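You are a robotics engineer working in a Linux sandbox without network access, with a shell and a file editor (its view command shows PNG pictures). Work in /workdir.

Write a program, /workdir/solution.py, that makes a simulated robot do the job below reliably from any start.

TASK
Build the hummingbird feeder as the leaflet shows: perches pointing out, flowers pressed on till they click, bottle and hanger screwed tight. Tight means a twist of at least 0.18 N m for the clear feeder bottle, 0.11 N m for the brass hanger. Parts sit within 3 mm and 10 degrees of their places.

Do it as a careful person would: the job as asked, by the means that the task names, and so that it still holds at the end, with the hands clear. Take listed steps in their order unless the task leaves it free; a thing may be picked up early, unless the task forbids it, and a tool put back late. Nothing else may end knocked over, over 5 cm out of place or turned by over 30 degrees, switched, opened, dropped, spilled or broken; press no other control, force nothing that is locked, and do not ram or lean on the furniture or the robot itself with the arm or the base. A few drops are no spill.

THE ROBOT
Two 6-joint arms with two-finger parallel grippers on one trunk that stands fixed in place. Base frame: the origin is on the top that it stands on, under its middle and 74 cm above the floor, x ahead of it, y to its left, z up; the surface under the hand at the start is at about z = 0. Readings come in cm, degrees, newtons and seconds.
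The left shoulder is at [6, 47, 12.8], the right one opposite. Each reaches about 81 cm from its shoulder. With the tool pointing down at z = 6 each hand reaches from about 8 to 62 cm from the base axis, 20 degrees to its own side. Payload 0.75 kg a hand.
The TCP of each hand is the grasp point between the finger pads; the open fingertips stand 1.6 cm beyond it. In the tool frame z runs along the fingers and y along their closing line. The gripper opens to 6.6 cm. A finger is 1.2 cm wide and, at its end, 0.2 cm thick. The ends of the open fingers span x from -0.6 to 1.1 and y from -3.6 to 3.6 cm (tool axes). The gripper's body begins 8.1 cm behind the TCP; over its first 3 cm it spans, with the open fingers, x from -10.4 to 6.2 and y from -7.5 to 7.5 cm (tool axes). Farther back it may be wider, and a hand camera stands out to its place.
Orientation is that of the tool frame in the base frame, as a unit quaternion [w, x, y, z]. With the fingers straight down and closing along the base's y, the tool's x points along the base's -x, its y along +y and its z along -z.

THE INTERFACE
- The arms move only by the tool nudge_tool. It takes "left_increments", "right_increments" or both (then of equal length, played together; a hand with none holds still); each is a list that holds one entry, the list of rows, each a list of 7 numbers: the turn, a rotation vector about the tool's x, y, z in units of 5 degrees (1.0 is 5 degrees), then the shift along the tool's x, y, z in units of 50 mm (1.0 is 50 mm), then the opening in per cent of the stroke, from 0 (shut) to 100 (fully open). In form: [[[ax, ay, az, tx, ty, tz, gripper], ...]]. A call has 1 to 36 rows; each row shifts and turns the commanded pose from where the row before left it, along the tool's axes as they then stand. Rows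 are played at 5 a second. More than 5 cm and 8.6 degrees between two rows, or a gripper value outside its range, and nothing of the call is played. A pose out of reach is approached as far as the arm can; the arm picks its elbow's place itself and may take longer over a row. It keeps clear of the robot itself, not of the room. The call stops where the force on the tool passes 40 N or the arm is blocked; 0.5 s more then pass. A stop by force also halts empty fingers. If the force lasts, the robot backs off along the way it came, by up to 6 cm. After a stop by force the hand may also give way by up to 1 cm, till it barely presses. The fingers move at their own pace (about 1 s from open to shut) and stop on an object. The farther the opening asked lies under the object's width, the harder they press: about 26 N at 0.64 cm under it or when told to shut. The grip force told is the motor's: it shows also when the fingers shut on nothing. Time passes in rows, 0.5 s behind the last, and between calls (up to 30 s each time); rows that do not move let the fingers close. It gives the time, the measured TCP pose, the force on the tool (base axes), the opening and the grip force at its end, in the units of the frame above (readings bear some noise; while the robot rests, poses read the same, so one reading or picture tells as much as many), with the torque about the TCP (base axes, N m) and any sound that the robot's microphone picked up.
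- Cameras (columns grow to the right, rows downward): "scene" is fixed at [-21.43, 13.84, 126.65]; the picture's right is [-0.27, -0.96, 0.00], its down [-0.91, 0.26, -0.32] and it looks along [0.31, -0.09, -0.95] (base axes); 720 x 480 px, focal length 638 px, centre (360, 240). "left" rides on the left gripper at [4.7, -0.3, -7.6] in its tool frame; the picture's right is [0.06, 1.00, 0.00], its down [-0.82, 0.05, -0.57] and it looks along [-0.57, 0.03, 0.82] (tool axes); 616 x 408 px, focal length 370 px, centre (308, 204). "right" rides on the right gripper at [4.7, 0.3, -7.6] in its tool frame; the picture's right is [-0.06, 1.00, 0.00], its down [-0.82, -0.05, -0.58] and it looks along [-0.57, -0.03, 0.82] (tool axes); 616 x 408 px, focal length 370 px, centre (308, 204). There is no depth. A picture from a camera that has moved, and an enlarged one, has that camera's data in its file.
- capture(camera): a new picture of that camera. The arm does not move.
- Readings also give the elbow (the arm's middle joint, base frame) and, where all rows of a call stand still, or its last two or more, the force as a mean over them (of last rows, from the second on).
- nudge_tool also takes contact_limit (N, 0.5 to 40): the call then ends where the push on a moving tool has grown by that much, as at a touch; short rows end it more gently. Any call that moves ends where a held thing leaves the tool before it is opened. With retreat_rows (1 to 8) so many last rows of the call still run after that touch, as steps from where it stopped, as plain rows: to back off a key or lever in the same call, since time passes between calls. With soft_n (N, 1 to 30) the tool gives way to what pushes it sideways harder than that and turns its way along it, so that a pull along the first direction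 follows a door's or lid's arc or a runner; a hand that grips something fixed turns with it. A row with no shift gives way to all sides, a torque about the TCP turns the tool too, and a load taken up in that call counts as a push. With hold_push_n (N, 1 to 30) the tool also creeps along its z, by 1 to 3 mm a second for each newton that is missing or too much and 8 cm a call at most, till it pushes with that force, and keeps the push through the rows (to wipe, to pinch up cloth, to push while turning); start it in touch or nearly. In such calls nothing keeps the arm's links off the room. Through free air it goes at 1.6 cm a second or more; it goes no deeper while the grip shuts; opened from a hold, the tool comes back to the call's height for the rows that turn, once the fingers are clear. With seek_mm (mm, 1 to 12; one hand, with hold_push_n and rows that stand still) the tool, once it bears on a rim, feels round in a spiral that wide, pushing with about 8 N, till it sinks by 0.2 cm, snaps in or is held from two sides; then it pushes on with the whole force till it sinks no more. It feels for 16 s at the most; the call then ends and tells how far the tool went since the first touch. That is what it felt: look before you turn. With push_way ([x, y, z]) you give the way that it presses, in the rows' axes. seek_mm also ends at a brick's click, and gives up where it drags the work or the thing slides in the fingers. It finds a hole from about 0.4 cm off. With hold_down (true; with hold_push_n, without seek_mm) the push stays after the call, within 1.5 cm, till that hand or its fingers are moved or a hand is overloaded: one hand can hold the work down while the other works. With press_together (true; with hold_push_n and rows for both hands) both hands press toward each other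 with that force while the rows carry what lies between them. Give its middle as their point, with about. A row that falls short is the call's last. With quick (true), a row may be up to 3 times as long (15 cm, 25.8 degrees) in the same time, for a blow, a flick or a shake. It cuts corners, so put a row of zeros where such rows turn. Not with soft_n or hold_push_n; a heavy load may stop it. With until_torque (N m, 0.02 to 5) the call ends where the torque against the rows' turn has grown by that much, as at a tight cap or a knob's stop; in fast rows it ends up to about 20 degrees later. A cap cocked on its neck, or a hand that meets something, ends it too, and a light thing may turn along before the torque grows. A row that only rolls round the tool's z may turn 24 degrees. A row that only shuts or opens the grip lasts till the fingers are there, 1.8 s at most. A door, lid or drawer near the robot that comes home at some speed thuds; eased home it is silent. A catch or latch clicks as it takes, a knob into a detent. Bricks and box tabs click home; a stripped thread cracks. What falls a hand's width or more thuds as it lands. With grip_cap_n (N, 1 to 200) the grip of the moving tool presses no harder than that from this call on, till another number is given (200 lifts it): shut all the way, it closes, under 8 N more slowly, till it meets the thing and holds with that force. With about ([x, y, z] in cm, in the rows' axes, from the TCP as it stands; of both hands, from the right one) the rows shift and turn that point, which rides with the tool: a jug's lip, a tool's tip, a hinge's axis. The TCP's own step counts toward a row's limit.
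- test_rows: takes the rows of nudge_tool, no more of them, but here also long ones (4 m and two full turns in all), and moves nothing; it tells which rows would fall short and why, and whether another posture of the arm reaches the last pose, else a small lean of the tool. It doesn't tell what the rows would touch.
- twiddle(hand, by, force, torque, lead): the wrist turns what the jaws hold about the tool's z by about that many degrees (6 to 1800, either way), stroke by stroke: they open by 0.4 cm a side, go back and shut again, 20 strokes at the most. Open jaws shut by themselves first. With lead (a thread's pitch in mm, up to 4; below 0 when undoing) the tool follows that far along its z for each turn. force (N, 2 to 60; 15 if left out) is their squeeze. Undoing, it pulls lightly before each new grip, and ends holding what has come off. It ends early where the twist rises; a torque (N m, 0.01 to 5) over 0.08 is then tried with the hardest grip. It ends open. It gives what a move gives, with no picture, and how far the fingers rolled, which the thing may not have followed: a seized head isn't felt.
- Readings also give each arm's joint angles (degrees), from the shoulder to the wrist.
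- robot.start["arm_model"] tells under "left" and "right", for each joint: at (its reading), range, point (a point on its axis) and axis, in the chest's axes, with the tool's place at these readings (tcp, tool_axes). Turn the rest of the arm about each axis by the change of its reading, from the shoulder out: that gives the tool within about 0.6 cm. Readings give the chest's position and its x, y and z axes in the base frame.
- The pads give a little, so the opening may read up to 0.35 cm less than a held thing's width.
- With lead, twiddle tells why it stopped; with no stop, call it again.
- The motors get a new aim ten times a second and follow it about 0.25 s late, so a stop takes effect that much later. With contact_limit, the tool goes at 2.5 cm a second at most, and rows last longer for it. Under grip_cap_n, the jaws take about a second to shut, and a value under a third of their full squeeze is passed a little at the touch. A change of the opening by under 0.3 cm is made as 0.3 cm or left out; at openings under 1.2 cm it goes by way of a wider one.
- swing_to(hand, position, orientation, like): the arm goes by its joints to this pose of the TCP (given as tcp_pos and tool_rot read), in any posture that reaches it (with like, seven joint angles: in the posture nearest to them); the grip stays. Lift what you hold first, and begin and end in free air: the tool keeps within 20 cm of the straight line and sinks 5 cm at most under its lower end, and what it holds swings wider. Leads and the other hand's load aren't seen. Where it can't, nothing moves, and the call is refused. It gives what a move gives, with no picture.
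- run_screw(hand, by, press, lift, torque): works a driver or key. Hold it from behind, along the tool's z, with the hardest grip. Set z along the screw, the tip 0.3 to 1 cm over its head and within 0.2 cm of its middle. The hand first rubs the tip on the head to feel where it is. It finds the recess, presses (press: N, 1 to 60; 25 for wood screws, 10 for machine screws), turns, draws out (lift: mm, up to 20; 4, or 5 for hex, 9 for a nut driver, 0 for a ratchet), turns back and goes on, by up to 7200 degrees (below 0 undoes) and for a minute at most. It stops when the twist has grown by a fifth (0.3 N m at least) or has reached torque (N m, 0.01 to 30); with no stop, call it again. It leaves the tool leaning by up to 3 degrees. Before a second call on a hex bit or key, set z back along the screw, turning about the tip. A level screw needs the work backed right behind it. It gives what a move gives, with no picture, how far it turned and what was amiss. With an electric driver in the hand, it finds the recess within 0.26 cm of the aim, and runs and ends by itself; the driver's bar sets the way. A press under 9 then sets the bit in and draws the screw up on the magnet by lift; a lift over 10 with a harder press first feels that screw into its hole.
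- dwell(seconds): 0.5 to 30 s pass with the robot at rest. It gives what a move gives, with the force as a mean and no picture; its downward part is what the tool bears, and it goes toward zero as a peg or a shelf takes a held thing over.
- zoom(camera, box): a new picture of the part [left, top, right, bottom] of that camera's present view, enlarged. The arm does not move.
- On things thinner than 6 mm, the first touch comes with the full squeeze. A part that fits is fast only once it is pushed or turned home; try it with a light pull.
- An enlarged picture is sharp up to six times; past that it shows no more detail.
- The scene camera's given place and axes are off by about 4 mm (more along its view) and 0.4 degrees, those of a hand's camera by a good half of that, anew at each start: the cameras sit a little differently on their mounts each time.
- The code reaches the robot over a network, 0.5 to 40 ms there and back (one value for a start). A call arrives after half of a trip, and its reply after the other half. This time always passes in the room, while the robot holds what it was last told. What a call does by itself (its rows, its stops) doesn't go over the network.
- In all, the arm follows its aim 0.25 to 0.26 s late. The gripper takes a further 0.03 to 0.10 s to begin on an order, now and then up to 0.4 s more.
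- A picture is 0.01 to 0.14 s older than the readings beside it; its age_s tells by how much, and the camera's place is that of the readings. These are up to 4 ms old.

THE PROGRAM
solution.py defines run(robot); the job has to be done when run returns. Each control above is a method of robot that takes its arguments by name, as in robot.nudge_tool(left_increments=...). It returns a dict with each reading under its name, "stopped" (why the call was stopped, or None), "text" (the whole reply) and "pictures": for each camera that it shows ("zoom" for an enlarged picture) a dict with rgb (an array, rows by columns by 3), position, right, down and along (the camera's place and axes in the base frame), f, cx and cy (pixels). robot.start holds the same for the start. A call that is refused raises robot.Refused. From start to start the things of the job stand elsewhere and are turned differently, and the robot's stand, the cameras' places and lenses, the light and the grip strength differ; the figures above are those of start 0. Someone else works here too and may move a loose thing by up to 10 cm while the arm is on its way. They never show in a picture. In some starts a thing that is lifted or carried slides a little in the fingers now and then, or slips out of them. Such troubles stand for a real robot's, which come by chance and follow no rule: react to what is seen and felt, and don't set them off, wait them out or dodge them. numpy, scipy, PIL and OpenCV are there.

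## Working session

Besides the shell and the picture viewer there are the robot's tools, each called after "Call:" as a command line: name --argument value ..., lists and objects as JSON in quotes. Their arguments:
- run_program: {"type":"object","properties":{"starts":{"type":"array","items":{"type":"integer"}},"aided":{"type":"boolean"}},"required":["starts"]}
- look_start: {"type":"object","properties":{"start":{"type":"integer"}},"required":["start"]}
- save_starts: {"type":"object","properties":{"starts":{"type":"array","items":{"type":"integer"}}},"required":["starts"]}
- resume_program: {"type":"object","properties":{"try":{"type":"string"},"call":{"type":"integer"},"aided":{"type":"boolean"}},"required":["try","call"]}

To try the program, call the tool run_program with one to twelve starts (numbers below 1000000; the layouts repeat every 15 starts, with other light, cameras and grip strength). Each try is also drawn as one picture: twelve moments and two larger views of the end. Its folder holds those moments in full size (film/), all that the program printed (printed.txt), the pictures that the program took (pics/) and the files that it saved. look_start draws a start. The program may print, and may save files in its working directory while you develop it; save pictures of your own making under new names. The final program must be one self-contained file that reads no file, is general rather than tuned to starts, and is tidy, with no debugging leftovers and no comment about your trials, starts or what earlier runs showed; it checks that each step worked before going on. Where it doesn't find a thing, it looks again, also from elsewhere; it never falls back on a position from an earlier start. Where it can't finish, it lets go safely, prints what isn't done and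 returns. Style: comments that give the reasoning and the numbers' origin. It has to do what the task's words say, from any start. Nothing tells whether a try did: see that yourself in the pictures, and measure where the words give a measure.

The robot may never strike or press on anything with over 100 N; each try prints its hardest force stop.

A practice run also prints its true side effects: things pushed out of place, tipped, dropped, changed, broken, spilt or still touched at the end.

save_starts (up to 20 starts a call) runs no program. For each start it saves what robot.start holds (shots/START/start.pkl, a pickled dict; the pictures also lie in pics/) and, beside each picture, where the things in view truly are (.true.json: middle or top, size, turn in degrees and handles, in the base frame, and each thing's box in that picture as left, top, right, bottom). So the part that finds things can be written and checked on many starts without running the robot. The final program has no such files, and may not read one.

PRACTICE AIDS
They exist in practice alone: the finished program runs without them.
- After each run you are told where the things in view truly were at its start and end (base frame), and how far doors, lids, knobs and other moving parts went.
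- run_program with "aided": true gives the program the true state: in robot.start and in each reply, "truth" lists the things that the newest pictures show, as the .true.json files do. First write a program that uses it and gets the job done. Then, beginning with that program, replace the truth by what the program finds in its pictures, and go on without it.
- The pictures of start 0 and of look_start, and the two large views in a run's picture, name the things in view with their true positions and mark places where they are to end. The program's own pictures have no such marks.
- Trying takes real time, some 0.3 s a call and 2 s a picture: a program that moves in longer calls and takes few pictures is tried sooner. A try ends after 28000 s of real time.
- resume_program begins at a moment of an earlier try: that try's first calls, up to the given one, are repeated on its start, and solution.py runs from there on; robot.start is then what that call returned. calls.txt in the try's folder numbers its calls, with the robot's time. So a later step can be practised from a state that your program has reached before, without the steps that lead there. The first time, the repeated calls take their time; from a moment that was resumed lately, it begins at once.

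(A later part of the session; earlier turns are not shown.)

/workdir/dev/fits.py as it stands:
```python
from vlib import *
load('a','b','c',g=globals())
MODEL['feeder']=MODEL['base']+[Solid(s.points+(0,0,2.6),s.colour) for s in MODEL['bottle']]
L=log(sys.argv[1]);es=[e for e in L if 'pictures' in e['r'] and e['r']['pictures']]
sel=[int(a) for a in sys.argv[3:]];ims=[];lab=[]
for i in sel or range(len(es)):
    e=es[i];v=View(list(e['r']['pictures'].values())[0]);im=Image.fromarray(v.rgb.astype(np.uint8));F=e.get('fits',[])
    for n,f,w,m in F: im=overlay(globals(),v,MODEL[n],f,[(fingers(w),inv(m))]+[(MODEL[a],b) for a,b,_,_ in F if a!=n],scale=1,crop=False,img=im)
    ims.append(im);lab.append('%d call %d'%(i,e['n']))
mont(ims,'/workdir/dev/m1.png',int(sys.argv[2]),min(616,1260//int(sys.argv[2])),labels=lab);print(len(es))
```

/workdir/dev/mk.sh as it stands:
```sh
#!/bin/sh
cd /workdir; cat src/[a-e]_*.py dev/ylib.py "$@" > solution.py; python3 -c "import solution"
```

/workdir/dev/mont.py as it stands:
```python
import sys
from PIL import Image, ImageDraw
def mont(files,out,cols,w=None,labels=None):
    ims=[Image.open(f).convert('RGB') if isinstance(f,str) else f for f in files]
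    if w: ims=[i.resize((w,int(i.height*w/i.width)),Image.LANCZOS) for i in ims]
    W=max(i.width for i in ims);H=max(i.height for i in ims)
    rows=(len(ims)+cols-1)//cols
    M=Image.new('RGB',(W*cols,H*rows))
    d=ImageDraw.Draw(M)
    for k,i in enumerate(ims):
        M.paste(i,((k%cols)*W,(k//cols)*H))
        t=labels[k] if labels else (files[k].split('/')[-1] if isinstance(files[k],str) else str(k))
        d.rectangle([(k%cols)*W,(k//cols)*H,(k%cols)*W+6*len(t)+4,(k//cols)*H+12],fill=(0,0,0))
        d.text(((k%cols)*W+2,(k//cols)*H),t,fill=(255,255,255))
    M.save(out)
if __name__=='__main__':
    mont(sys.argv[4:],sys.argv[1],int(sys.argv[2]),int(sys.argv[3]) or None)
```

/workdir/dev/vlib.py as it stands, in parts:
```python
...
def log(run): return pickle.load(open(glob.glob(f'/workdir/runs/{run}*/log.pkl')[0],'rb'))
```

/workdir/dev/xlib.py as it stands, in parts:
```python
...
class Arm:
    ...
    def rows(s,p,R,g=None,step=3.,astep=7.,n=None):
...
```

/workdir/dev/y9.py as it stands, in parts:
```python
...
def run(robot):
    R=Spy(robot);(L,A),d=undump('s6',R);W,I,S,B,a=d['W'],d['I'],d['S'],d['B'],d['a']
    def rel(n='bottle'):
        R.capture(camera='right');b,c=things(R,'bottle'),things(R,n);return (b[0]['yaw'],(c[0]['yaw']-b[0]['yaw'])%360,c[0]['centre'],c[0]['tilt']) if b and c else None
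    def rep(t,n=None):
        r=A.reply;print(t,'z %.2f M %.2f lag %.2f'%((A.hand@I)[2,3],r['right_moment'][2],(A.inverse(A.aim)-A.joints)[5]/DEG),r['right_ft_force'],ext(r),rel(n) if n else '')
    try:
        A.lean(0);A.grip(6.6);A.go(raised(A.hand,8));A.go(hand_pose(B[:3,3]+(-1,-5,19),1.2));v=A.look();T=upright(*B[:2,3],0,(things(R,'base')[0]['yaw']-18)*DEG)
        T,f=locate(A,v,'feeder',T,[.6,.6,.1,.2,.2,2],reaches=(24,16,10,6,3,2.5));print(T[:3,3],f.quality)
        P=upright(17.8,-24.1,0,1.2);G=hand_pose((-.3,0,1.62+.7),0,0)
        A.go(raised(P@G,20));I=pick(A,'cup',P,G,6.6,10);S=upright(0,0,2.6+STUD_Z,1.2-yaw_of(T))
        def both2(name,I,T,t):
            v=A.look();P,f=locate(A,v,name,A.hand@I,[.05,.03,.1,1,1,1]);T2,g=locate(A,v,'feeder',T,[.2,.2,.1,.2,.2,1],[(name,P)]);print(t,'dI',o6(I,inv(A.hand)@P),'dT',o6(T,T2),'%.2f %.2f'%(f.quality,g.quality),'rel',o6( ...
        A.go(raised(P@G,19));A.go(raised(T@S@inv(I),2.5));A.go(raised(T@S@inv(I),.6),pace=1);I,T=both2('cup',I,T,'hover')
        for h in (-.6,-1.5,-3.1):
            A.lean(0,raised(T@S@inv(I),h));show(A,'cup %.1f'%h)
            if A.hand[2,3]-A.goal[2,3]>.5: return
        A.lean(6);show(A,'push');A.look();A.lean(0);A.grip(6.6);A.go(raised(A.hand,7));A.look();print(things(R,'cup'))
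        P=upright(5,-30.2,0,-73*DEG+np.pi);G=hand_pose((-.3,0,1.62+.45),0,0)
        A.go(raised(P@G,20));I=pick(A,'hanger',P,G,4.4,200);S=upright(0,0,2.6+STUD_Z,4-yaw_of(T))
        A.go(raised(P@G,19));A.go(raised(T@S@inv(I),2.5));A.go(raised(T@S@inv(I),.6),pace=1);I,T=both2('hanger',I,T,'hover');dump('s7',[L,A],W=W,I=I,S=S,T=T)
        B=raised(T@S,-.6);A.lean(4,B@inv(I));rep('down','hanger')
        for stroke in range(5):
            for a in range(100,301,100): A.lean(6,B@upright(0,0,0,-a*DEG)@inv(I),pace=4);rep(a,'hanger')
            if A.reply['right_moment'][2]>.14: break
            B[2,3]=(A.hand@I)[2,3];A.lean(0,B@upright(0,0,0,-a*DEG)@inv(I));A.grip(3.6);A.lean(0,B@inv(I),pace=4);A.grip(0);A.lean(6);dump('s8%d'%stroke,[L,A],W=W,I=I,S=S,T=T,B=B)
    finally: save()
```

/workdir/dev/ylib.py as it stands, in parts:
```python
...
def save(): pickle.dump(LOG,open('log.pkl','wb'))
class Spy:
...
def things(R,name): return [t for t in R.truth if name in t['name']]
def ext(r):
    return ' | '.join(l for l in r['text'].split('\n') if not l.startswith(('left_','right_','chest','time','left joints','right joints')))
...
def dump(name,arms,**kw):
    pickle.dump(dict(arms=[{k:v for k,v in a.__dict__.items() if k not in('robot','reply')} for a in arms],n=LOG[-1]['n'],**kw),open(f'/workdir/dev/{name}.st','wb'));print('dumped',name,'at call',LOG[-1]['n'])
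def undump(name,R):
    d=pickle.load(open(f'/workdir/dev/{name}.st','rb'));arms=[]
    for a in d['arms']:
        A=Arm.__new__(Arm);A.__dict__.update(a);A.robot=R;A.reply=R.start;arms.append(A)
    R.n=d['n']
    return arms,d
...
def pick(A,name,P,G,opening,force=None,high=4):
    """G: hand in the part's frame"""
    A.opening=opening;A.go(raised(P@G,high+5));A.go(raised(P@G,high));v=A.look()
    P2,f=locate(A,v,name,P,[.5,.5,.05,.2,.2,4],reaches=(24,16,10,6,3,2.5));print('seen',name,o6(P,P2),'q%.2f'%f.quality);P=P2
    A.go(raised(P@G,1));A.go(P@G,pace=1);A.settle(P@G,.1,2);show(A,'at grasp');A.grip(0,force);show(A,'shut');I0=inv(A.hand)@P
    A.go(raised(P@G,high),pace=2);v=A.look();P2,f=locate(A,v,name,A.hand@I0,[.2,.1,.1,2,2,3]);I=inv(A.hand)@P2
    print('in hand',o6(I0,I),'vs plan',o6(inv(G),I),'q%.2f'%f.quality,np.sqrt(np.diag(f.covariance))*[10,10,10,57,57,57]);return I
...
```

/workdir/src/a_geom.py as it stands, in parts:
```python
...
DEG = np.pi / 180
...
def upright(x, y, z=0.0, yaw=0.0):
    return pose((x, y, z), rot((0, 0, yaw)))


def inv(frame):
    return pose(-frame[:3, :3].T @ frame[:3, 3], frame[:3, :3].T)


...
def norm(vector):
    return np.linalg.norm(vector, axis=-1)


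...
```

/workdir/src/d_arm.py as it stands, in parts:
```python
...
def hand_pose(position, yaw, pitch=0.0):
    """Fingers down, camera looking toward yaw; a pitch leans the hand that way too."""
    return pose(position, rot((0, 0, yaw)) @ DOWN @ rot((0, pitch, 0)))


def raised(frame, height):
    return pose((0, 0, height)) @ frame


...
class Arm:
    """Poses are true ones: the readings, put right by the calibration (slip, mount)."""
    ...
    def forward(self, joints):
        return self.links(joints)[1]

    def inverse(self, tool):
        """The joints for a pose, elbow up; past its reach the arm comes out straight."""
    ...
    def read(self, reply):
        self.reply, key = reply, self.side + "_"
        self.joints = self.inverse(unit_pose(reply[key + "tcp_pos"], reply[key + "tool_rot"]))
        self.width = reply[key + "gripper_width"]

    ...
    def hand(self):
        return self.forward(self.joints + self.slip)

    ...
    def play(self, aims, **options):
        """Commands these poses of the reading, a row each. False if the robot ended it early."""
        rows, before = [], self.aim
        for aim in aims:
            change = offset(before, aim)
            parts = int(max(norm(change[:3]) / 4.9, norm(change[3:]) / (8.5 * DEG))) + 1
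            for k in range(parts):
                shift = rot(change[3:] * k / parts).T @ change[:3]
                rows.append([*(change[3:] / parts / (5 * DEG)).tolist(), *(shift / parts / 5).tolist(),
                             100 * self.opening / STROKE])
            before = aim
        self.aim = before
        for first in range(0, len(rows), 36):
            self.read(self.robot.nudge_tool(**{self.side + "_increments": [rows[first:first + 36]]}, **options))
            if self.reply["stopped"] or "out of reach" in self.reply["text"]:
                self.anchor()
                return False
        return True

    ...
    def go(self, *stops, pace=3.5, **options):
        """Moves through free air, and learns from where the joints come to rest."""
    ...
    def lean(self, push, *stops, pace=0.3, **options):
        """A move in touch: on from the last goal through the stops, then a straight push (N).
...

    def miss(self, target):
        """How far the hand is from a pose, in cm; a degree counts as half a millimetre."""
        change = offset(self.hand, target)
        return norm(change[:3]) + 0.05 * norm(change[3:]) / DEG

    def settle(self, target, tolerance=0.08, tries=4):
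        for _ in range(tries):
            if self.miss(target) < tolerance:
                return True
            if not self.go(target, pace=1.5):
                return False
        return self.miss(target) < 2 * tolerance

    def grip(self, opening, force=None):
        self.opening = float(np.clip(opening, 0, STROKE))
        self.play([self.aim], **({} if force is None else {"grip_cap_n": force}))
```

```bash
cd /workdir; head -16 runs/016_start0/printed.txt | cut -c1-200; cd dev; python3 fits.py 016 3 0 3 4 5 8 9
```

```text
[19.99 -1.15 -0.04] 0.8246580623159158
seen cup [-2.97  3.41 -2.24 -0.01  0.09 -0.33] q0.73
270 at grasp p [ 17.23 -24.59   2.14] e [-0.03 -0.06  0.05] [-0.24 -0.03 -0.13] F [2.1, 0.4, 5.1] M [-0.25, 0.14, -0.02] w 6.6 0.0 
271 shut p [ 17.17 -24.66   1.97] e [-0.1  -0.13 -0.13] [-0.    0.27  0.12] F [0.91, 2.02, 4.71] M [-0.34, 0.02, 0.03] w 5.21 9.1 
in hand [ 0.49  0.24 -0.72  0.16  0.51 -0.64] vs plan [ 2.06 -0.3   0.6  -0.09  0.4  -0.76] q0.86 [0.11 0.08 0.13 0.32 0.21 1.63]
hover dI [ 0.08 -0.03  0.03  0.03  0.08 -0.05] dT [-0.18  0.18  0.02 -0.09 -0.04  0.15] 0.73 0.82 rel [ 1.56  2.25  2.33 -0.09  0.5  -0.24]
278 cup -0.6 p [19.87 -1.46 18.66] e [-0.    0.15  0.25] [ 0.19 -0.14 -0.22] F [3.9, 13.7, 7.9] M [-0.27, 0.08, -0.02] w 5.21 8.4 
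279 cup -1.5 p [19.87 -1.52 18.13] e [-0.    0.09  0.61] [ 0.57 -0.3  -0.35] F [0.8, 4.7, 4.1] M [-0.24, 0.11, 0.01] w 5.18 9.2 Traceback (most recent call last):
  File "/workdir/dev/fits.py", line 7, in <module>
    e=es[i];v=View(list(e['r']['pictures'].values())[0]);im=Image.fromarray(v.rgb.astype(np.uint8));F=e.get('fits',[])
      ~~^^^
IndexError: list index out of range
```

View /workdir/dev/m1.png

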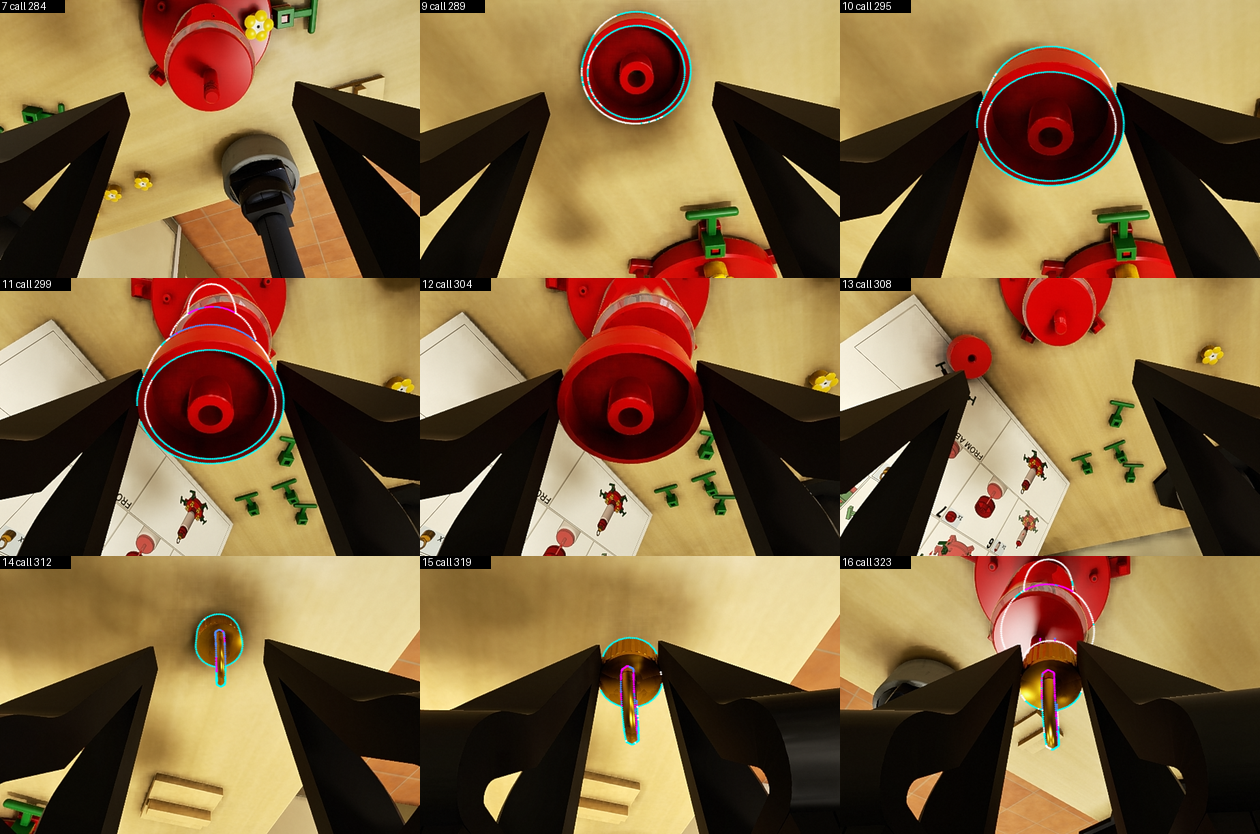

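```bash
cd /workdir; python3 - <<'E'
s=open('src/d_arm.py').read()
a=s.index('    def miss(');b=s.index('    def grip(')
s=s[:a]+'''    def approach(self, target, tolerance=0.07, tries=4):
        """Comes down on a pose with a run-up in every joint, so that friction acts one way.

        What it misses by (cm, the height counted half) corrects the next try.
        """
        wanted = self.inverse(target) - self.slip
        run = self.inverse(raised(target, 1)) - self.slip - wanted
        way = np.where(np.abs(run) < 0.15 * DEG, 1, -np.sign(run))
        run = -way * np.maximum(np.abs(run), 2 * self.lag[:, 1] + 0.1 * DEG)
        for attempt in range(tries):
            command = wanted + self.lag[:, 0] + way * self.lag[:, 1]
            self.goal, self.way, self.push = target, way, 0.0
            if not self.play([self.forward(command + share * run) for share in (1.6, 1.6, 1, 0.5, 0.15, 0)]):
                return False
            self.lag[:, 0] += (wanted - self.joints) * (0.9 if attempt == 0 else 0.6)
            if norm((self.hand[:3, 3] - target[:3, 3]) * (1, 1, 0.5)) < tolerance:
                break
        return True

    def relax(self):
        """Stops pushing, and stays where the hand is."""
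        start, end = self.inverse(self.aim), self.joints + self.lag[:, 0]
        self.goal, self.way, self.push = self.hand, np.zeros(6), 0.0
        self.play([self.forward(start + share * (end - start)) for share in (0.5, 1)])

'''+s[b:]
open('src/d_arm.py','w').write(s)
s=open('dev/ylib.py').read()
s=s.replace("A.go(raised(P@G,1));A.go(P@G,pace=1);A.settle(P@G,.1,2);","A.go(raised(P@G,2.2));A.approach(P@G,.15,2);")
open('dev/ylib.py','w').write(s)
s=open('dev/y9.py').read()
s=s.replace("A.go(raised(T@S@inv(I),.6),pace=1);I,T=both2('cup',I,T,'hover')","I,T=hover('cup',I,T)").replace("A.go(raised(T@S@inv(I),.6),pace=1);I,T=both2('hanger',I,T,'hover')","I,T=hover('hanger',I,T)")
s=s.replace("        A.go(raised(P@G,19));A.go(raised(T@S@inv(I),2.5));I,T=hover('cup'","""        def hover(name,I,T):
            for k in range(2):
                n=R.n;A.approach(raised(T@S@inv(I),.35));I,T=both2(name,I,T,'hover%d'%(R.n-n))
            return I,T
        A.go(raised(P@G,19));A.go(raised(T@S@inv(I),2.5));I,T=hover('cup'""")
s=s.replace("            if A.hand[2,3]-A.goal[2,3]>.5: return\n","").replace("A.lean(0);A.grip(6.6);A.go(raised(A.hand,7))","A.relax();A.grip(6.6);A.go(raised(A.hand,7))")
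open('dev/y9.py','w').write(s)
E
dev/mk.sh dev/y9.py
```

```text
(no output)
```

Call:
resume_program --try "014_start0" --call 259 --aided true

```text
start 0: the program ran to its end; ended at 569 s after 111 calls; force stops 0; side effects: none; picture: runs/017_start0/film.png
truly, at the start (base frame, cm): feeder base middle [17.6, 4.3, 2.0], turned -81.0 degrees; green perch middle [18.2, 21.4, 0.8], turned -127.0 degrees; green perch middle [20.5, 30.3, 0.8], turned -82.0 degrees; green perch middle [19.7, 37.2, 0.8], turned -117.0 degrees; green perch middle [25.6, 22.0, 0.8], turned -97.0 degrees; green perch middle [27.3, 30.9, 0.8], turned -88.0 degrees; black gasket middle [4.1, -14.1, 2.0], turned -96.0 degrees; red ant guard cup middle [17.8, -24.1, 1.0], turned -79.0 degrees; yellow flower middle [4.1, 16.2, 0.8], turned -125.0 degrees; yellow flower middle [10.9, 30.8, 0.8], turned -80.0 degrees; yellow flower middle [-2.5, 32.1, 0.8], turned -96.0 degrees; yellow flower middle [3.9, 21.7, 0.8], turned -123.0 degrees; yellow flower middle [1.5, 27.5, 0.8], turned -105.0 degrees; clear feeder bottle middle [19.0, -15.3, 7.1], turned -120.0 degrees; brass hanger middle [5.0, -30.2, 2.1], turned -73.0 degrees; leaflet middle [43.6, 15.5, 13.3], turned -85.0 degrees
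truly, at the end (base frame, cm): feeder base middle [17.6, -2.4, 2.0], turned 133.0 degrees; green perch middle [18.2, 21.4, 0.8], turned -127.0 degrees; green perch middle [20.5, 30.3, 0.8], turned -82.0 degrees; green perch middle [19.7, 37.2, 0.8], turned -117.0 degrees; green perch middle [8.6, -3.9, 1.6], turned -173.0 degrees; green perch middle [27.3, 30.9, 0.8], turned -88.0 degrees; red ant guard cup middle [17.2, -2.7, 14.8], turned 158.0 degrees; yellow flower middle [4.1, 16.2, 0.8], turned -125.0 degrees; yellow flower middle [12.6, -3.3, 3.0], turned -172.0 degrees; yellow flower middle [-2.5, 32.1, 0.8], turned -96.0 degrees; yellow flower middle [3.9, 21.7, 0.8], turned -123.0 degrees; yellow flower middle [1.5, 27.5, 0.8], turned -105.0 degrees; clear feeder bottle middle [17.2, -2.7, 9.7], turned -120.0 degrees; brass hanger middle [17.2, -2.7, 18.2], turned 96.0 degrees; gasket rest middle [4.1, -14.2, 0.9], turned -96.0 degrees; leaflet middle [43.6, 15.5, 13.3], turned -85.0 degrees
.79] e [-0.01 -0.18 -0.09] [-0.02 -0.2  -0.1 ] F [3.76, 13.42, 2.76] M [-0.26, 0.08, -0.01] w 5.24 9.1 
[{'name': 'red ant guard cup', 'centre': [20.1, -1.1, 14.8], 'size': [5.4, 5.4, 2.0], 'yaw': -79.0, 'tilt': 0, 'foot_top_z': [13.8, 15.8]}]
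seen hanger [ 2.28  5.33 -0.04  0.04 -0.01 -0.22] q0.99
296 at grasp p [  4.44 -30.51   2.03] e [-0.07 -0.08 -0.03] [-0.09  0.13 -0.2 ] F [-0.9, 1.1, 5.2] M [-0.32, 0.03, -0.06] w 4.31 0.1 
297 shut p [  4.53 -30.52   1.99] e [ 0.02 -0.09 -0.07] [-0.25  0.13  0.28] F [-0.45, 0.96, 6.3] M [-0.33, 0.13, -0.03] w 2.23 26.2 
in hand [ 0.23  0.06 -0.02  0.42  0.47  0.97] vs plan [ 1.23 -0.14  0.71  0.23  0.27  0.69] q0.88 [0.26 0.13 0.41 0.25 0.67 0.45]
hover4 dI [ 0.18  0.04  0.75 -0.11  0.38  0.17] dT [ 1.31  0.2   0.19 -0.08  0.05  0.11] 0.56 0.61 rel [-0.36 -1.99  4.2  -0.35  0.29 -0.05]
hover1 dI [-0.    0.01 -0.    0.01  0.09  0.01] dT [-0.1   0.12  0.06 -0.03  0.02 -0.04] 0.52 0.58 rel [ 0.35 -0.75  3.35 -0.1  -0.16  0.03]
dumped s7 at call 308
down z 16.17 M -0.04 lag -0.16 [4.4, 15.5, 3.8]  (2.0, 46.0, [20.1, -1.1, 18.3], 0)
100 z 16.10 M 0.05 lag -0.63 [3.1, 10.7, 1.8]  (2.0, 309.0, [20.0, -1.1, 18.2], 0)
200 z 16.09 M 0.05 lag -0.56 [0.5, 1.7, -2.0]  (-26.0, 237.0, [20.3, -1.3, 18.2], 0)
300 z 16.46 M 0.00 lag -0.65 [-4.2, -13.5, -6.6]  (-123.0, 234.0, [20.1, -1.6, 18.5], 0)
dumped s80 at call 322
100 z 15.98 M 0.01 lag -0.49 [4.8, 12.8, 1.1]  (-120.0, 217.0, [18.4, -2.5, 18.2], 0)
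200 z 15.99 M 0.01 lag -0.82 [4.4, 12.1, 2.3]  (-120.0, 217.0, [17.6, -2.0, 18.2], 0)
300 z 16.95 M 0.01 lag -0.93 [-3.9, -12.5, -4.5]  (-120.0, 217.0, [17.6, -2.0, 18.2], 0)
dumped s81 at call 334
100 z 16.48 M 0.00 lag -0.86 [4.7, 16.1, 3.9]  (-120.0, 216.0, [17.2, -2.7, 18.2], 0)
200 z 16.47 M 0.05 lag -0.70 [4.8, 12.0, 1.4]  (-120.0, 216.0, [17.2, -2.7, 18.2], 0)
300 z 17.40 M 0.01 lag -0.79 [-4.9, -12.5, -5.4]  (-120.0, 216.0, [17.2, -2.7, 18.2], 0)
dumped s82 at call 346
100 z 16.92 M 0.01 lag -1.01 [3.1, 11.2, 2.3]  (-120.0, 216.0, [17.2, -2.7, 18.2], 0)
200 z 16.85 M 0.03 lag -1.04 [4.2, 12.1, 2.1]  (-120.0, 216.0, [17.2, -2.7, 18.2], 0)
300 z 17.84 M 0.01 lag -0.85 [-3.7, -11.0, -4.7]  (-120.0, 216.0, [17.2, -2.7, 18.2], 0)
dumped s83 at call 358
100 z 17.33 M 0.00 lag -1.25 [4.2, 15.8, 1.7]  (-120.0, 216.0, [17.2, -2.7, 18.2], 0)
200 z 17.37 M 0.03 lag -1.04 [3.2, 9.2, 0.2]  (-120.0, 216.0, [17.2, -2.7, 18.2], 0)
300 z 18.29 M 0.01 lag -1.00 [-3.8, -14.0, -5.4]  (-120.0, 216.0, [17.2, -2.7, 18.2], 0)
dumped s84 at call 370
```

```bash
cd /workdir; head -19 runs/017_start0/printed.txt | tail -14| cut -c1-200; cd dev; python3 fits.py 017 3 0 4 5 6 8 10
```

```text
hover3 dI [ 0.04 -0.03 -0.01  0.01 -0.04  0.  ] dT [-0.38 -0.22  0.29 -0.   -0.05  0.18] 0.73 0.85 rel [-0.5   0.7   2.88  0.34 -0.24 -0.2 ]
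hover1 dI [ 0.06  0.01 -0.07  0.02 -0.07  0.01] dT [-0.02 -0.08 -0.18 -0.01 -0.01 -0.01] 0.72 0.82 rel [-0.22  0.8   3.77 -0.12 -0.16 -0.09]
282 cup -0.6 p [19.84 -1.55 18.47] e [-0.01 -0.02  0.09] [ 0.14 -0.23 -0.09] F [5.0, 16.8, 2.7] M [-0.22, 0.12, -0.06] w 5.24 10.1 
283 cup -1.5 p [19.9  -1.51 17.72] e [0.05 0.02 0.24] [ 0.3  -0.26 -0.12] F [3.9, 14.8, 3.4] M [-0.25, 0.14, 0.01] w 5.24 9.3 
284 cup -3.1 p [19.89 -1.63 16.14] e [ 0.03 -0.1   0.26] [ 0.14 -0.23 -0.09] F [5.0, 15.5, 2.4] M [-0.25, 0.12, -0.02] w 5.24 9.2 
285 push p [19.85 -1.71 15.79] e [-0.01 -0.18 -0.09] [-0.02 -0.2  -0.1 ] F [3.76, 13.42, 2.76] M [-0.26, 0.08, -0.01] w 5.24 9.1 
[{'name': 'red ant guard cup', 'centre': [20.1, -1.1, 14.8], 'size': [5.4, 5.4, 2.0], 'yaw': -79.0, 'tilt': 0, 'foot_top_z': [13.8, 15.8]}]
seen hanger [ 2.28  5.33 -0.04  0.04 -0.01 -0.22] q0.99
296 at grasp p [  4.44 -30.51   2.03] e [-0.07 -0.08 -0.03] [-0.09  0.13 -0.2 ] F [-0.9, 1.1, 5.2] M [-0.32, 0.03, -0.06] w 4.31 0.1 
297 shut p [  4.53 -30.52   1.99] e [ 0.02 -0.09 -0.07] [-0.25  0.13  0.28] F [-0.45, 0.96, 6.3] M [-0.33, 0.13, -0.03] w 2.23 26.2 
in hand [ 0.23  0.06 -0.02  0.42  0.47  0.97] vs plan [ 1.23 -0.14  0.71  0.23  0.27  0.69] q0.88 [0.26 0.13 0.41 0.25 0.67 0.45]
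hover4 dI [ 0.18  0.04  0.75 -0.11  0.38  0.17] dT [ 1.31  0.2   0.19 -0.08  0.05  0.11] 0.56 0.61 rel [-0.36 -1.99  4.2  -0.35  0.29 -0.05]
hover1 dI [-0.    0.01 -0.    0.01  0.09  0.01] dT [-0.1   0.12  0.06 -0.03  0.02 -0.04] 0.52 0.58 rel [ 0.35 -0.75  3.35 -0.1  -0.16  0.03]
dumped s7 at call 308
27
```

```bash
cd /workdir/dev; python3 -c "
from vlib import *
import numpy as np
np.set_printoptions(precision=2,suppress=True,linewidth=170)
L=log('017')
for e in L:
    if 309<=e['n']<=330 and e['call']=='nudge_tool':
        r=e['r'];rows=np.array(e['kw']['right_increments'][0]);print(e['n'],len(rows),'sum',rows[:,:6].sum(0)*5,r['right_tcp_pos'],r['right_joint angles'],r['right_gripper_width'],r['time'])
"
```

```text
309 9 sum [-0.17 -0.55  0.02 -0.08  0.05  1.3 ] [19.96, -0.05, 18.13] [73.6, 26.1, 0.0, 61.9, -0.5, 90.6, -153.9] 2.2 444.6
311 17 sum [ 0.78  0.28 99.97 -0.02  0.67  0.15] [19.97, -0.79, 18.08] [73.4, 23.6, 0.0, 66.2, -0.5, 87.9, -54.7] 2.17 448.5
313 14 sum [ 0.93  0.09 99.94 -0.05  0.63 -0.02] [19.36, -0.84, 18.08] [74.5, 23.2, 0.0, 66.8, -1.5, 87.8, 46.7] 2.14 451.9
315 14 sum [  1.     0.11 100.04  -0.04   0.64   0.03] [19.44, -0.33, 18.43] [74.4, 25.1, 0.0, 63.1, -1.3, 90.5, 146.4] 2.14 455.3
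317 7 sum [-0.5   0.6   0.03  0.06  0.1  -0.79] [19.51, -0.18, 19.01] [74.4, 25.3, 0.0, 61.7, -1.3, 91.4, 146.5] 2.14 457.2
318 1 sum [0. 0. 0. 0. 0. 0.] [19.49, -0.08, 19.03] [74.5, 25.3, 0.0, 61.7, -1.2, 91.1, 146.5] 3.63 458.2
319 36 sum [  -0.16    0.01 -282.47   -0.02   -0.11    0.01] [19.85, -0.22, 19.21] [73.8, 25.2, 0.0, 61.4, -0.8, 91.4, -136.5] 3.63 466.1
320 3 sum [  0.03  -0.02 -17.5    0.02   0.02   0.  ] [19.98, -0.19, 19.16] [73.7, 25.2, 0.0, 61.5, -0.7, 91.1, -154.0] 3.63 467.2
321 1 sum [0. 0. 0. 0. 0. 0.] [20.0, -0.18, 19.17] [73.6, 25.2, 0.0, 61.5, -0.7, 91.1, -154.1] 0.0 468.4
322 4 sum [-0.31 -0.73 -0.01 -0.1   0.02  0.53] [19.99, -0.19, 19.13] [73.6, 25.2, 0.0, 61.6, -0.7, 91.1, -154.1] 0.0 469.7
323 14 sum [ 0.99  0.13 99.97 -0.04  0.64 -0.03] [20.13, -0.9, 17.95] [73.1, 23.8, 0.0, 66.0, -0.5, 88.3, -54.6] 0.0 473.1
325 14 sum [ 0.93  0.09 99.94 -0.05  0.63 -0.02] [19.6, -0.86, 17.97] [74.3, 23.7, 0.0, 66.3, -1.6, 88.4, 46.4] 0.0 476.6
327 14 sum [  1.     0.11 100.04  -0.04   0.64   0.03] [19.44, -0.32, 18.93] [74.4, 24.9, 0.0, 62.4, -1.2, 91.0, 146.2] 0.0 480.1
329 7 sum [-0.5   0.61  0.04  0.06  0.1  -1.02] [19.53, -0.13, 19.74] [74.4, 25.1, 0.0, 60.7, -1.2, 92.0, 146.6] 0.0 482.1
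330 1 sum [0. 0. 0. 0. 0. 0.] [19.64, -0.15, 19.73] [74.3, 25.1, 0.0, 60.7, -1.2, 92.0, 146.6] 3.6 483.2
```

```bash
cd /workdir
python3 - <<'E'
s=open('src/d_arm.py').read()
s=s.replace("""            parts = int(max(norm(change[:3]) / 4.9, norm(change[3:]) / (8.5 * DEG))) + 1
""","""            limit = 23.5 if norm(change[:5]) < 1e-7 else 8.5  # a pure roll may be longer
            parts = int(max(norm(change[:3]) / 4.9, norm(change[3:]) / (limit * DEG))) + 1
""")
s=s.replace("""    def relax(self):""","""    def roll(self, angle, pace=20 * DEG, **options):
        \"\"\"Turns the last joint alone; a positive angle tightens a right-hand thread.\"\"\"
        rows = int(np.ceil(abs(angle) / pace))
        self.goal = self.goal @ upright(0, 0, 0, angle)
        return self.play([self.aim @ upright(0, 0, 0, angle * (k + 1) / rows) for k in range(rows)], **options)

    def relax(self):""")
open('src/d_arm.py','w').write(s)
E
cat > dev/y10.py <<'E'
def run(robot):
    R=Spy(robot);(L,A),d=undump('s7',R);W,I,S,T=d['W'],d['I'],d['S'],d['T']
    def rel(n='hanger'):
        R.capture(camera='right');b,c=things(R,'bottle'),things(R,n);return (b[0]['yaw'],(c[0]['yaw']-b[0]['yaw'])%360,c[0]['centre'],c[0]['tilt']) if b and c else None
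    def rep(t,n=None):
        r=A.reply;print(t,'z %.2f M %.2f lag %.2f'%(A.hand[2,3],r['right_moment'][2],(A.inverse(A.aim)-A.joints)[5]/DEG),r['right_ft_force'],ext(r),rel(n) if n else '')
    try:
        B=raised(T@S,-.6);A.lean(3,B@inv(I));rep('down','hanger');A.roll(60*DEG);A.relax();A.grip(3.6);done=0;z=16.1;push=10
        for stroke in range(5):
            A.approach(hand_pose((*T[:2,3],z+2.05),4.05),.1,2);A.grip(0);A.lean(push);rep('start')
            for a in range(30,301,30):
                A.roll(30*DEG);done+=30;M=A.reply['right_moment'][2]
                if M>.1 or a%150==0: rep(done,'hanger')
                if M>.12: break
            if M>.12: break
            z=A.hand[2,3]-2.05;A.relax();A.grip(3.6);A.roll(-300*DEG)
        dump('s8',[L,A],T=T)
        for push in (14,20,28):
            A.lean(push)
            for k in range(3): A.roll(6*DEG,3*DEG);rep('p%d'%push,'hanger')
        A.relax();A.lean(20)
        for k in range(8): A.roll(-3*DEG,3*DEG);rep('undo','hanger')
    finally: save()
E
dev/mk.sh dev/y10.py
```

```text
(no output)
```

Call:
resume_program --try "017_start0" --call 308 --aided true

```text
start 0: the program ran to its end; ended at 580 s after 140 calls; force stops 0; side effects: none; picture: runs/018_start0/film.png
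truly, at the start (base frame, cm): feeder base middle [17.6, 4.3, 2.0], turned -81.0 degrees; green perch middle [18.2, 21.4, 0.8], turned -127.0 degrees; green perch middle [20.5, 30.3, 0.8], turned -82.0 degrees; green perch middle [19.7, 37.2, 0.8], turned -117.0 degrees; green perch middle [25.6, 22.0, 0.8], turned -97.0 degrees; green perch middle [27.3, 30.9, 0.8], turned -88.0 degrees; black gasket middle [4.1, -14.1, 2.0], turned -96.0 degrees; red ant guard cup middle [17.8, -24.1, 1.0], turned -79.0 degrees; yellow flower middle [4.1, 16.2, 0.8], turned -125.0 degrees; yellow flower middle [10.9, 30.8, 0.8], turned -80.0 degrees; yellow flower middle [-2.5, 32.1, 0.8], turned -96.0 degrees; yellow flower middle [3.9, 21.7, 0.8], turned -123.0 degrees; yellow flower middle [1.5, 27.5, 0.8], turned -105.0 degrees; clear feeder bottle middle [19.0, -15.3, 7.1], turned -120.0 degrees; brass hanger middle [5.0, -30.2, 2.1], turned -73.0 degrees; leaflet middle [43.6, 15.5, 13.3], turned -85.0 degrees
truly, at the end (base frame, cm): feeder base middle [14.6, -3.1, 2.0], turned -110.0 degrees; green perch middle [18.2, 21.4, 0.8], turned -127.0 degrees; green perch middle [20.5, 30.3, 0.8], turned -82.0 degrees; green perch middle [19.7, 37.2, 0.8], turned -117.0 degrees; green perch middle [19.9, -10.4, 1.6], turned -56.0 degrees; green perch middle [27.3, 30.9, 0.8], turned -88.0 degrees; black gasket middle [15.1, -3.2, 2.4], turned 48.0 degrees; red ant guard cup middle [15.9, -23.9, 2.7], turned -72.0 degrees; yellow flower middle [4.1, 16.2, 0.8], turned -125.0 degrees; yellow flower middle [17.6, -7.1, 3.0], turned -56.0 degrees; yellow flower middle [-2.5, 32.1, 0.8], turned -96.0 degrees; yellow flower middle [3.9, 21.7, 0.8], turned -123.0 degrees; yellow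 flower middle [1.5, 27.5, 0.8], turned -105.0 degrees; clear feeder bottle middle [15.1, -3.3, 9.7], turned -4.0 degrees; brass hanger middle [5.0, -30.2, 2.1], turned -73.0 degrees; gasket rest middle [4.1, -14.2, 0.9], turned -96.0 degrees
 17.57 M 0.06 lag -0.31 [-1.3, -7.7, 2.9]  (-3.0, 290.0, [5.0, -30.2, 2.1], 0)
start z 17.55 M 0.02 lag 0.59 [1.1, 5.3, 16.6]  
420 z 17.21 M 0.11 lag -0.14 [-0.8, 0.2, 8.5]  (-3.0, 290.0, [5.0, -30.2, 2.1], 0)
450 z 17.19 M 0.06 lag -0.64 [2.1, 4.1, 11.5]  (-3.0, 290.0, [5.0, -30.2, 2.1], 0)
600 z 17.18 M 0.05 lag -0.31 [1.6, 7.7, 10.2]  (-4.0, 291.0, [5.0, -30.2, 2.1], 0)
start z 16.63 M 0.01 lag 0.30 [2.5, 8.8, 13.6]  
750 z 16.17 M -0.01 lag -0.67 [1.0, 3.1, 1.0]  (-4.0, 291.0, [5.0, -30.2, 2.1], 0)
900 z 16.17 M 0.03 lag -0.54 [-1.4, -4.1, -1.1]  (-4.0, 291.0, [5.0, -30.2, 2.1], 0)
start z 15.51 M -0.04 lag -0.25 [-1.8, -4.6, -0.3]  
1050 z 15.36 M 0.04 lag -0.32 [-0.9, -4.1, -0.2]  (-3.0, 290.0, [5.0, -30.2, 2.1], 0)
1200 z 15.26 M 0.01 lag -0.51 [-2.5, -11.0, -1.9]  (-2.0, 289.0, [5.0, -30.2, 2.1], 0)
start z 14.17 M 0.00 lag -0.10 [-1.2, -4.3, 0.3]  
1350 z 14.01 M -0.03 lag -0.65 [-2.2, -8.3, -1.4]  (-3.0, 290.0, [5.0, -30.2, 2.1], 0)
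1500 z 13.87 M 0.04 lag -0.38 [-0.3, 0.8, 0.7]  (-3.0, 290.0, [5.0, -30.2, 2.1], 0)
dumped s8 at call 409
p14 z 13.43 M 0.02 lag -0.38 [-1.0, -4.7, 0.0]  (-4.0, 291.0, [5.0, -30.2, 2.1], 0)
p14 z 13.38 M 0.03 lag -0.39 [-0.2, -4.3, 0.5]  (-4.0, 291.0, [5.0, -30.2, 2.1], 0)
p14 z 13.33 M 0.04 lag -0.33 [-1.6, -4.5, 0.3]  (-4.0, 291.0, [5.0, -30.2, 2.1], 0)
p20 z 12.85 M 0.03 lag -0.27 [-1.5, -4.3, 0.7]  (-4.0, 291.0, [5.0, -30.2, 2.1], 0)
p20 z 12.81 M 0.02 lag -0.58 [-2.2, -6.5, -0.4]  (-4.0, 291.0, [5.0, -30.2, 2.1], 0)
p20 z 12.73 M 0.01 lag -0.20 [-0.3, -1.7, 1.7]  (-4.0, 291.0, [5.0, -30.2, 2.1], 0)
p28 z 12.27 M 0.04 lag -0.56 [-0.3, -0.2, 2.2]  (-4.0, 291.0, [5.0, -30.2, 2.1], 0)
p28 z 12.22 M 0.03 lag -0.35 [-0.2, -2.1, 2.7]  (-4.0, 291.0, [5.0, -30.2, 2.1], 0)
p28 z 12.04 M -0.01 lag -0.61 [-3.4, -9.5, -1.6]  (-4.0, 291.0, [5.0, -30.2, 2.1], 0)
undo z 11.20 M -0.01 lag 0.16 [0.1, 0.1, 3.1]  (-4.0, 291.0, [5.0, -30.2, 2.1], 0)
undo z 11.18 M -0.03 lag -0.02 [-0.1, -0.7, 2.5]  (-4.0, 291.0, [5.0, -30.2, 2.1], 0)
undo z 11.18 M -0.06 lag 0.06 [0.0, -1.8, 1.2]  (-4.0, 291.0, [5.0, -30.2, 2.1], 0)
undo z 11.17 M -0.01 lag 0.08 [-0.6, -1.7, 1.4]  (-4.0, 291.0, [5.0, -30.2, 2.1], 0)
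undo z 11.02 M -0.04 lag 0.08 [-2.5, -7.8, 0.9]  (-4.0, 291.0, [5.0, -30.2, 2.1], 0)
undo z 10.92 M -0.04 lag 0.16 [-2.0, -10.0, -0.8]  (-4.0, 291.0, [5.0, -30.2, 2.1], 0)
undo z 10.92 M -0.01 lag 0.08 [-0.1, 0.9, 2.6]  (-4.0, 291.0, [5.0, -30.2, 2.1], 0)
undo z 10.90 M -0.04 lag 0.15 [0.5, 3.0, 2.5]  (-4.0, 291.0, [5.0, -30.2, 2.1], 0)
```

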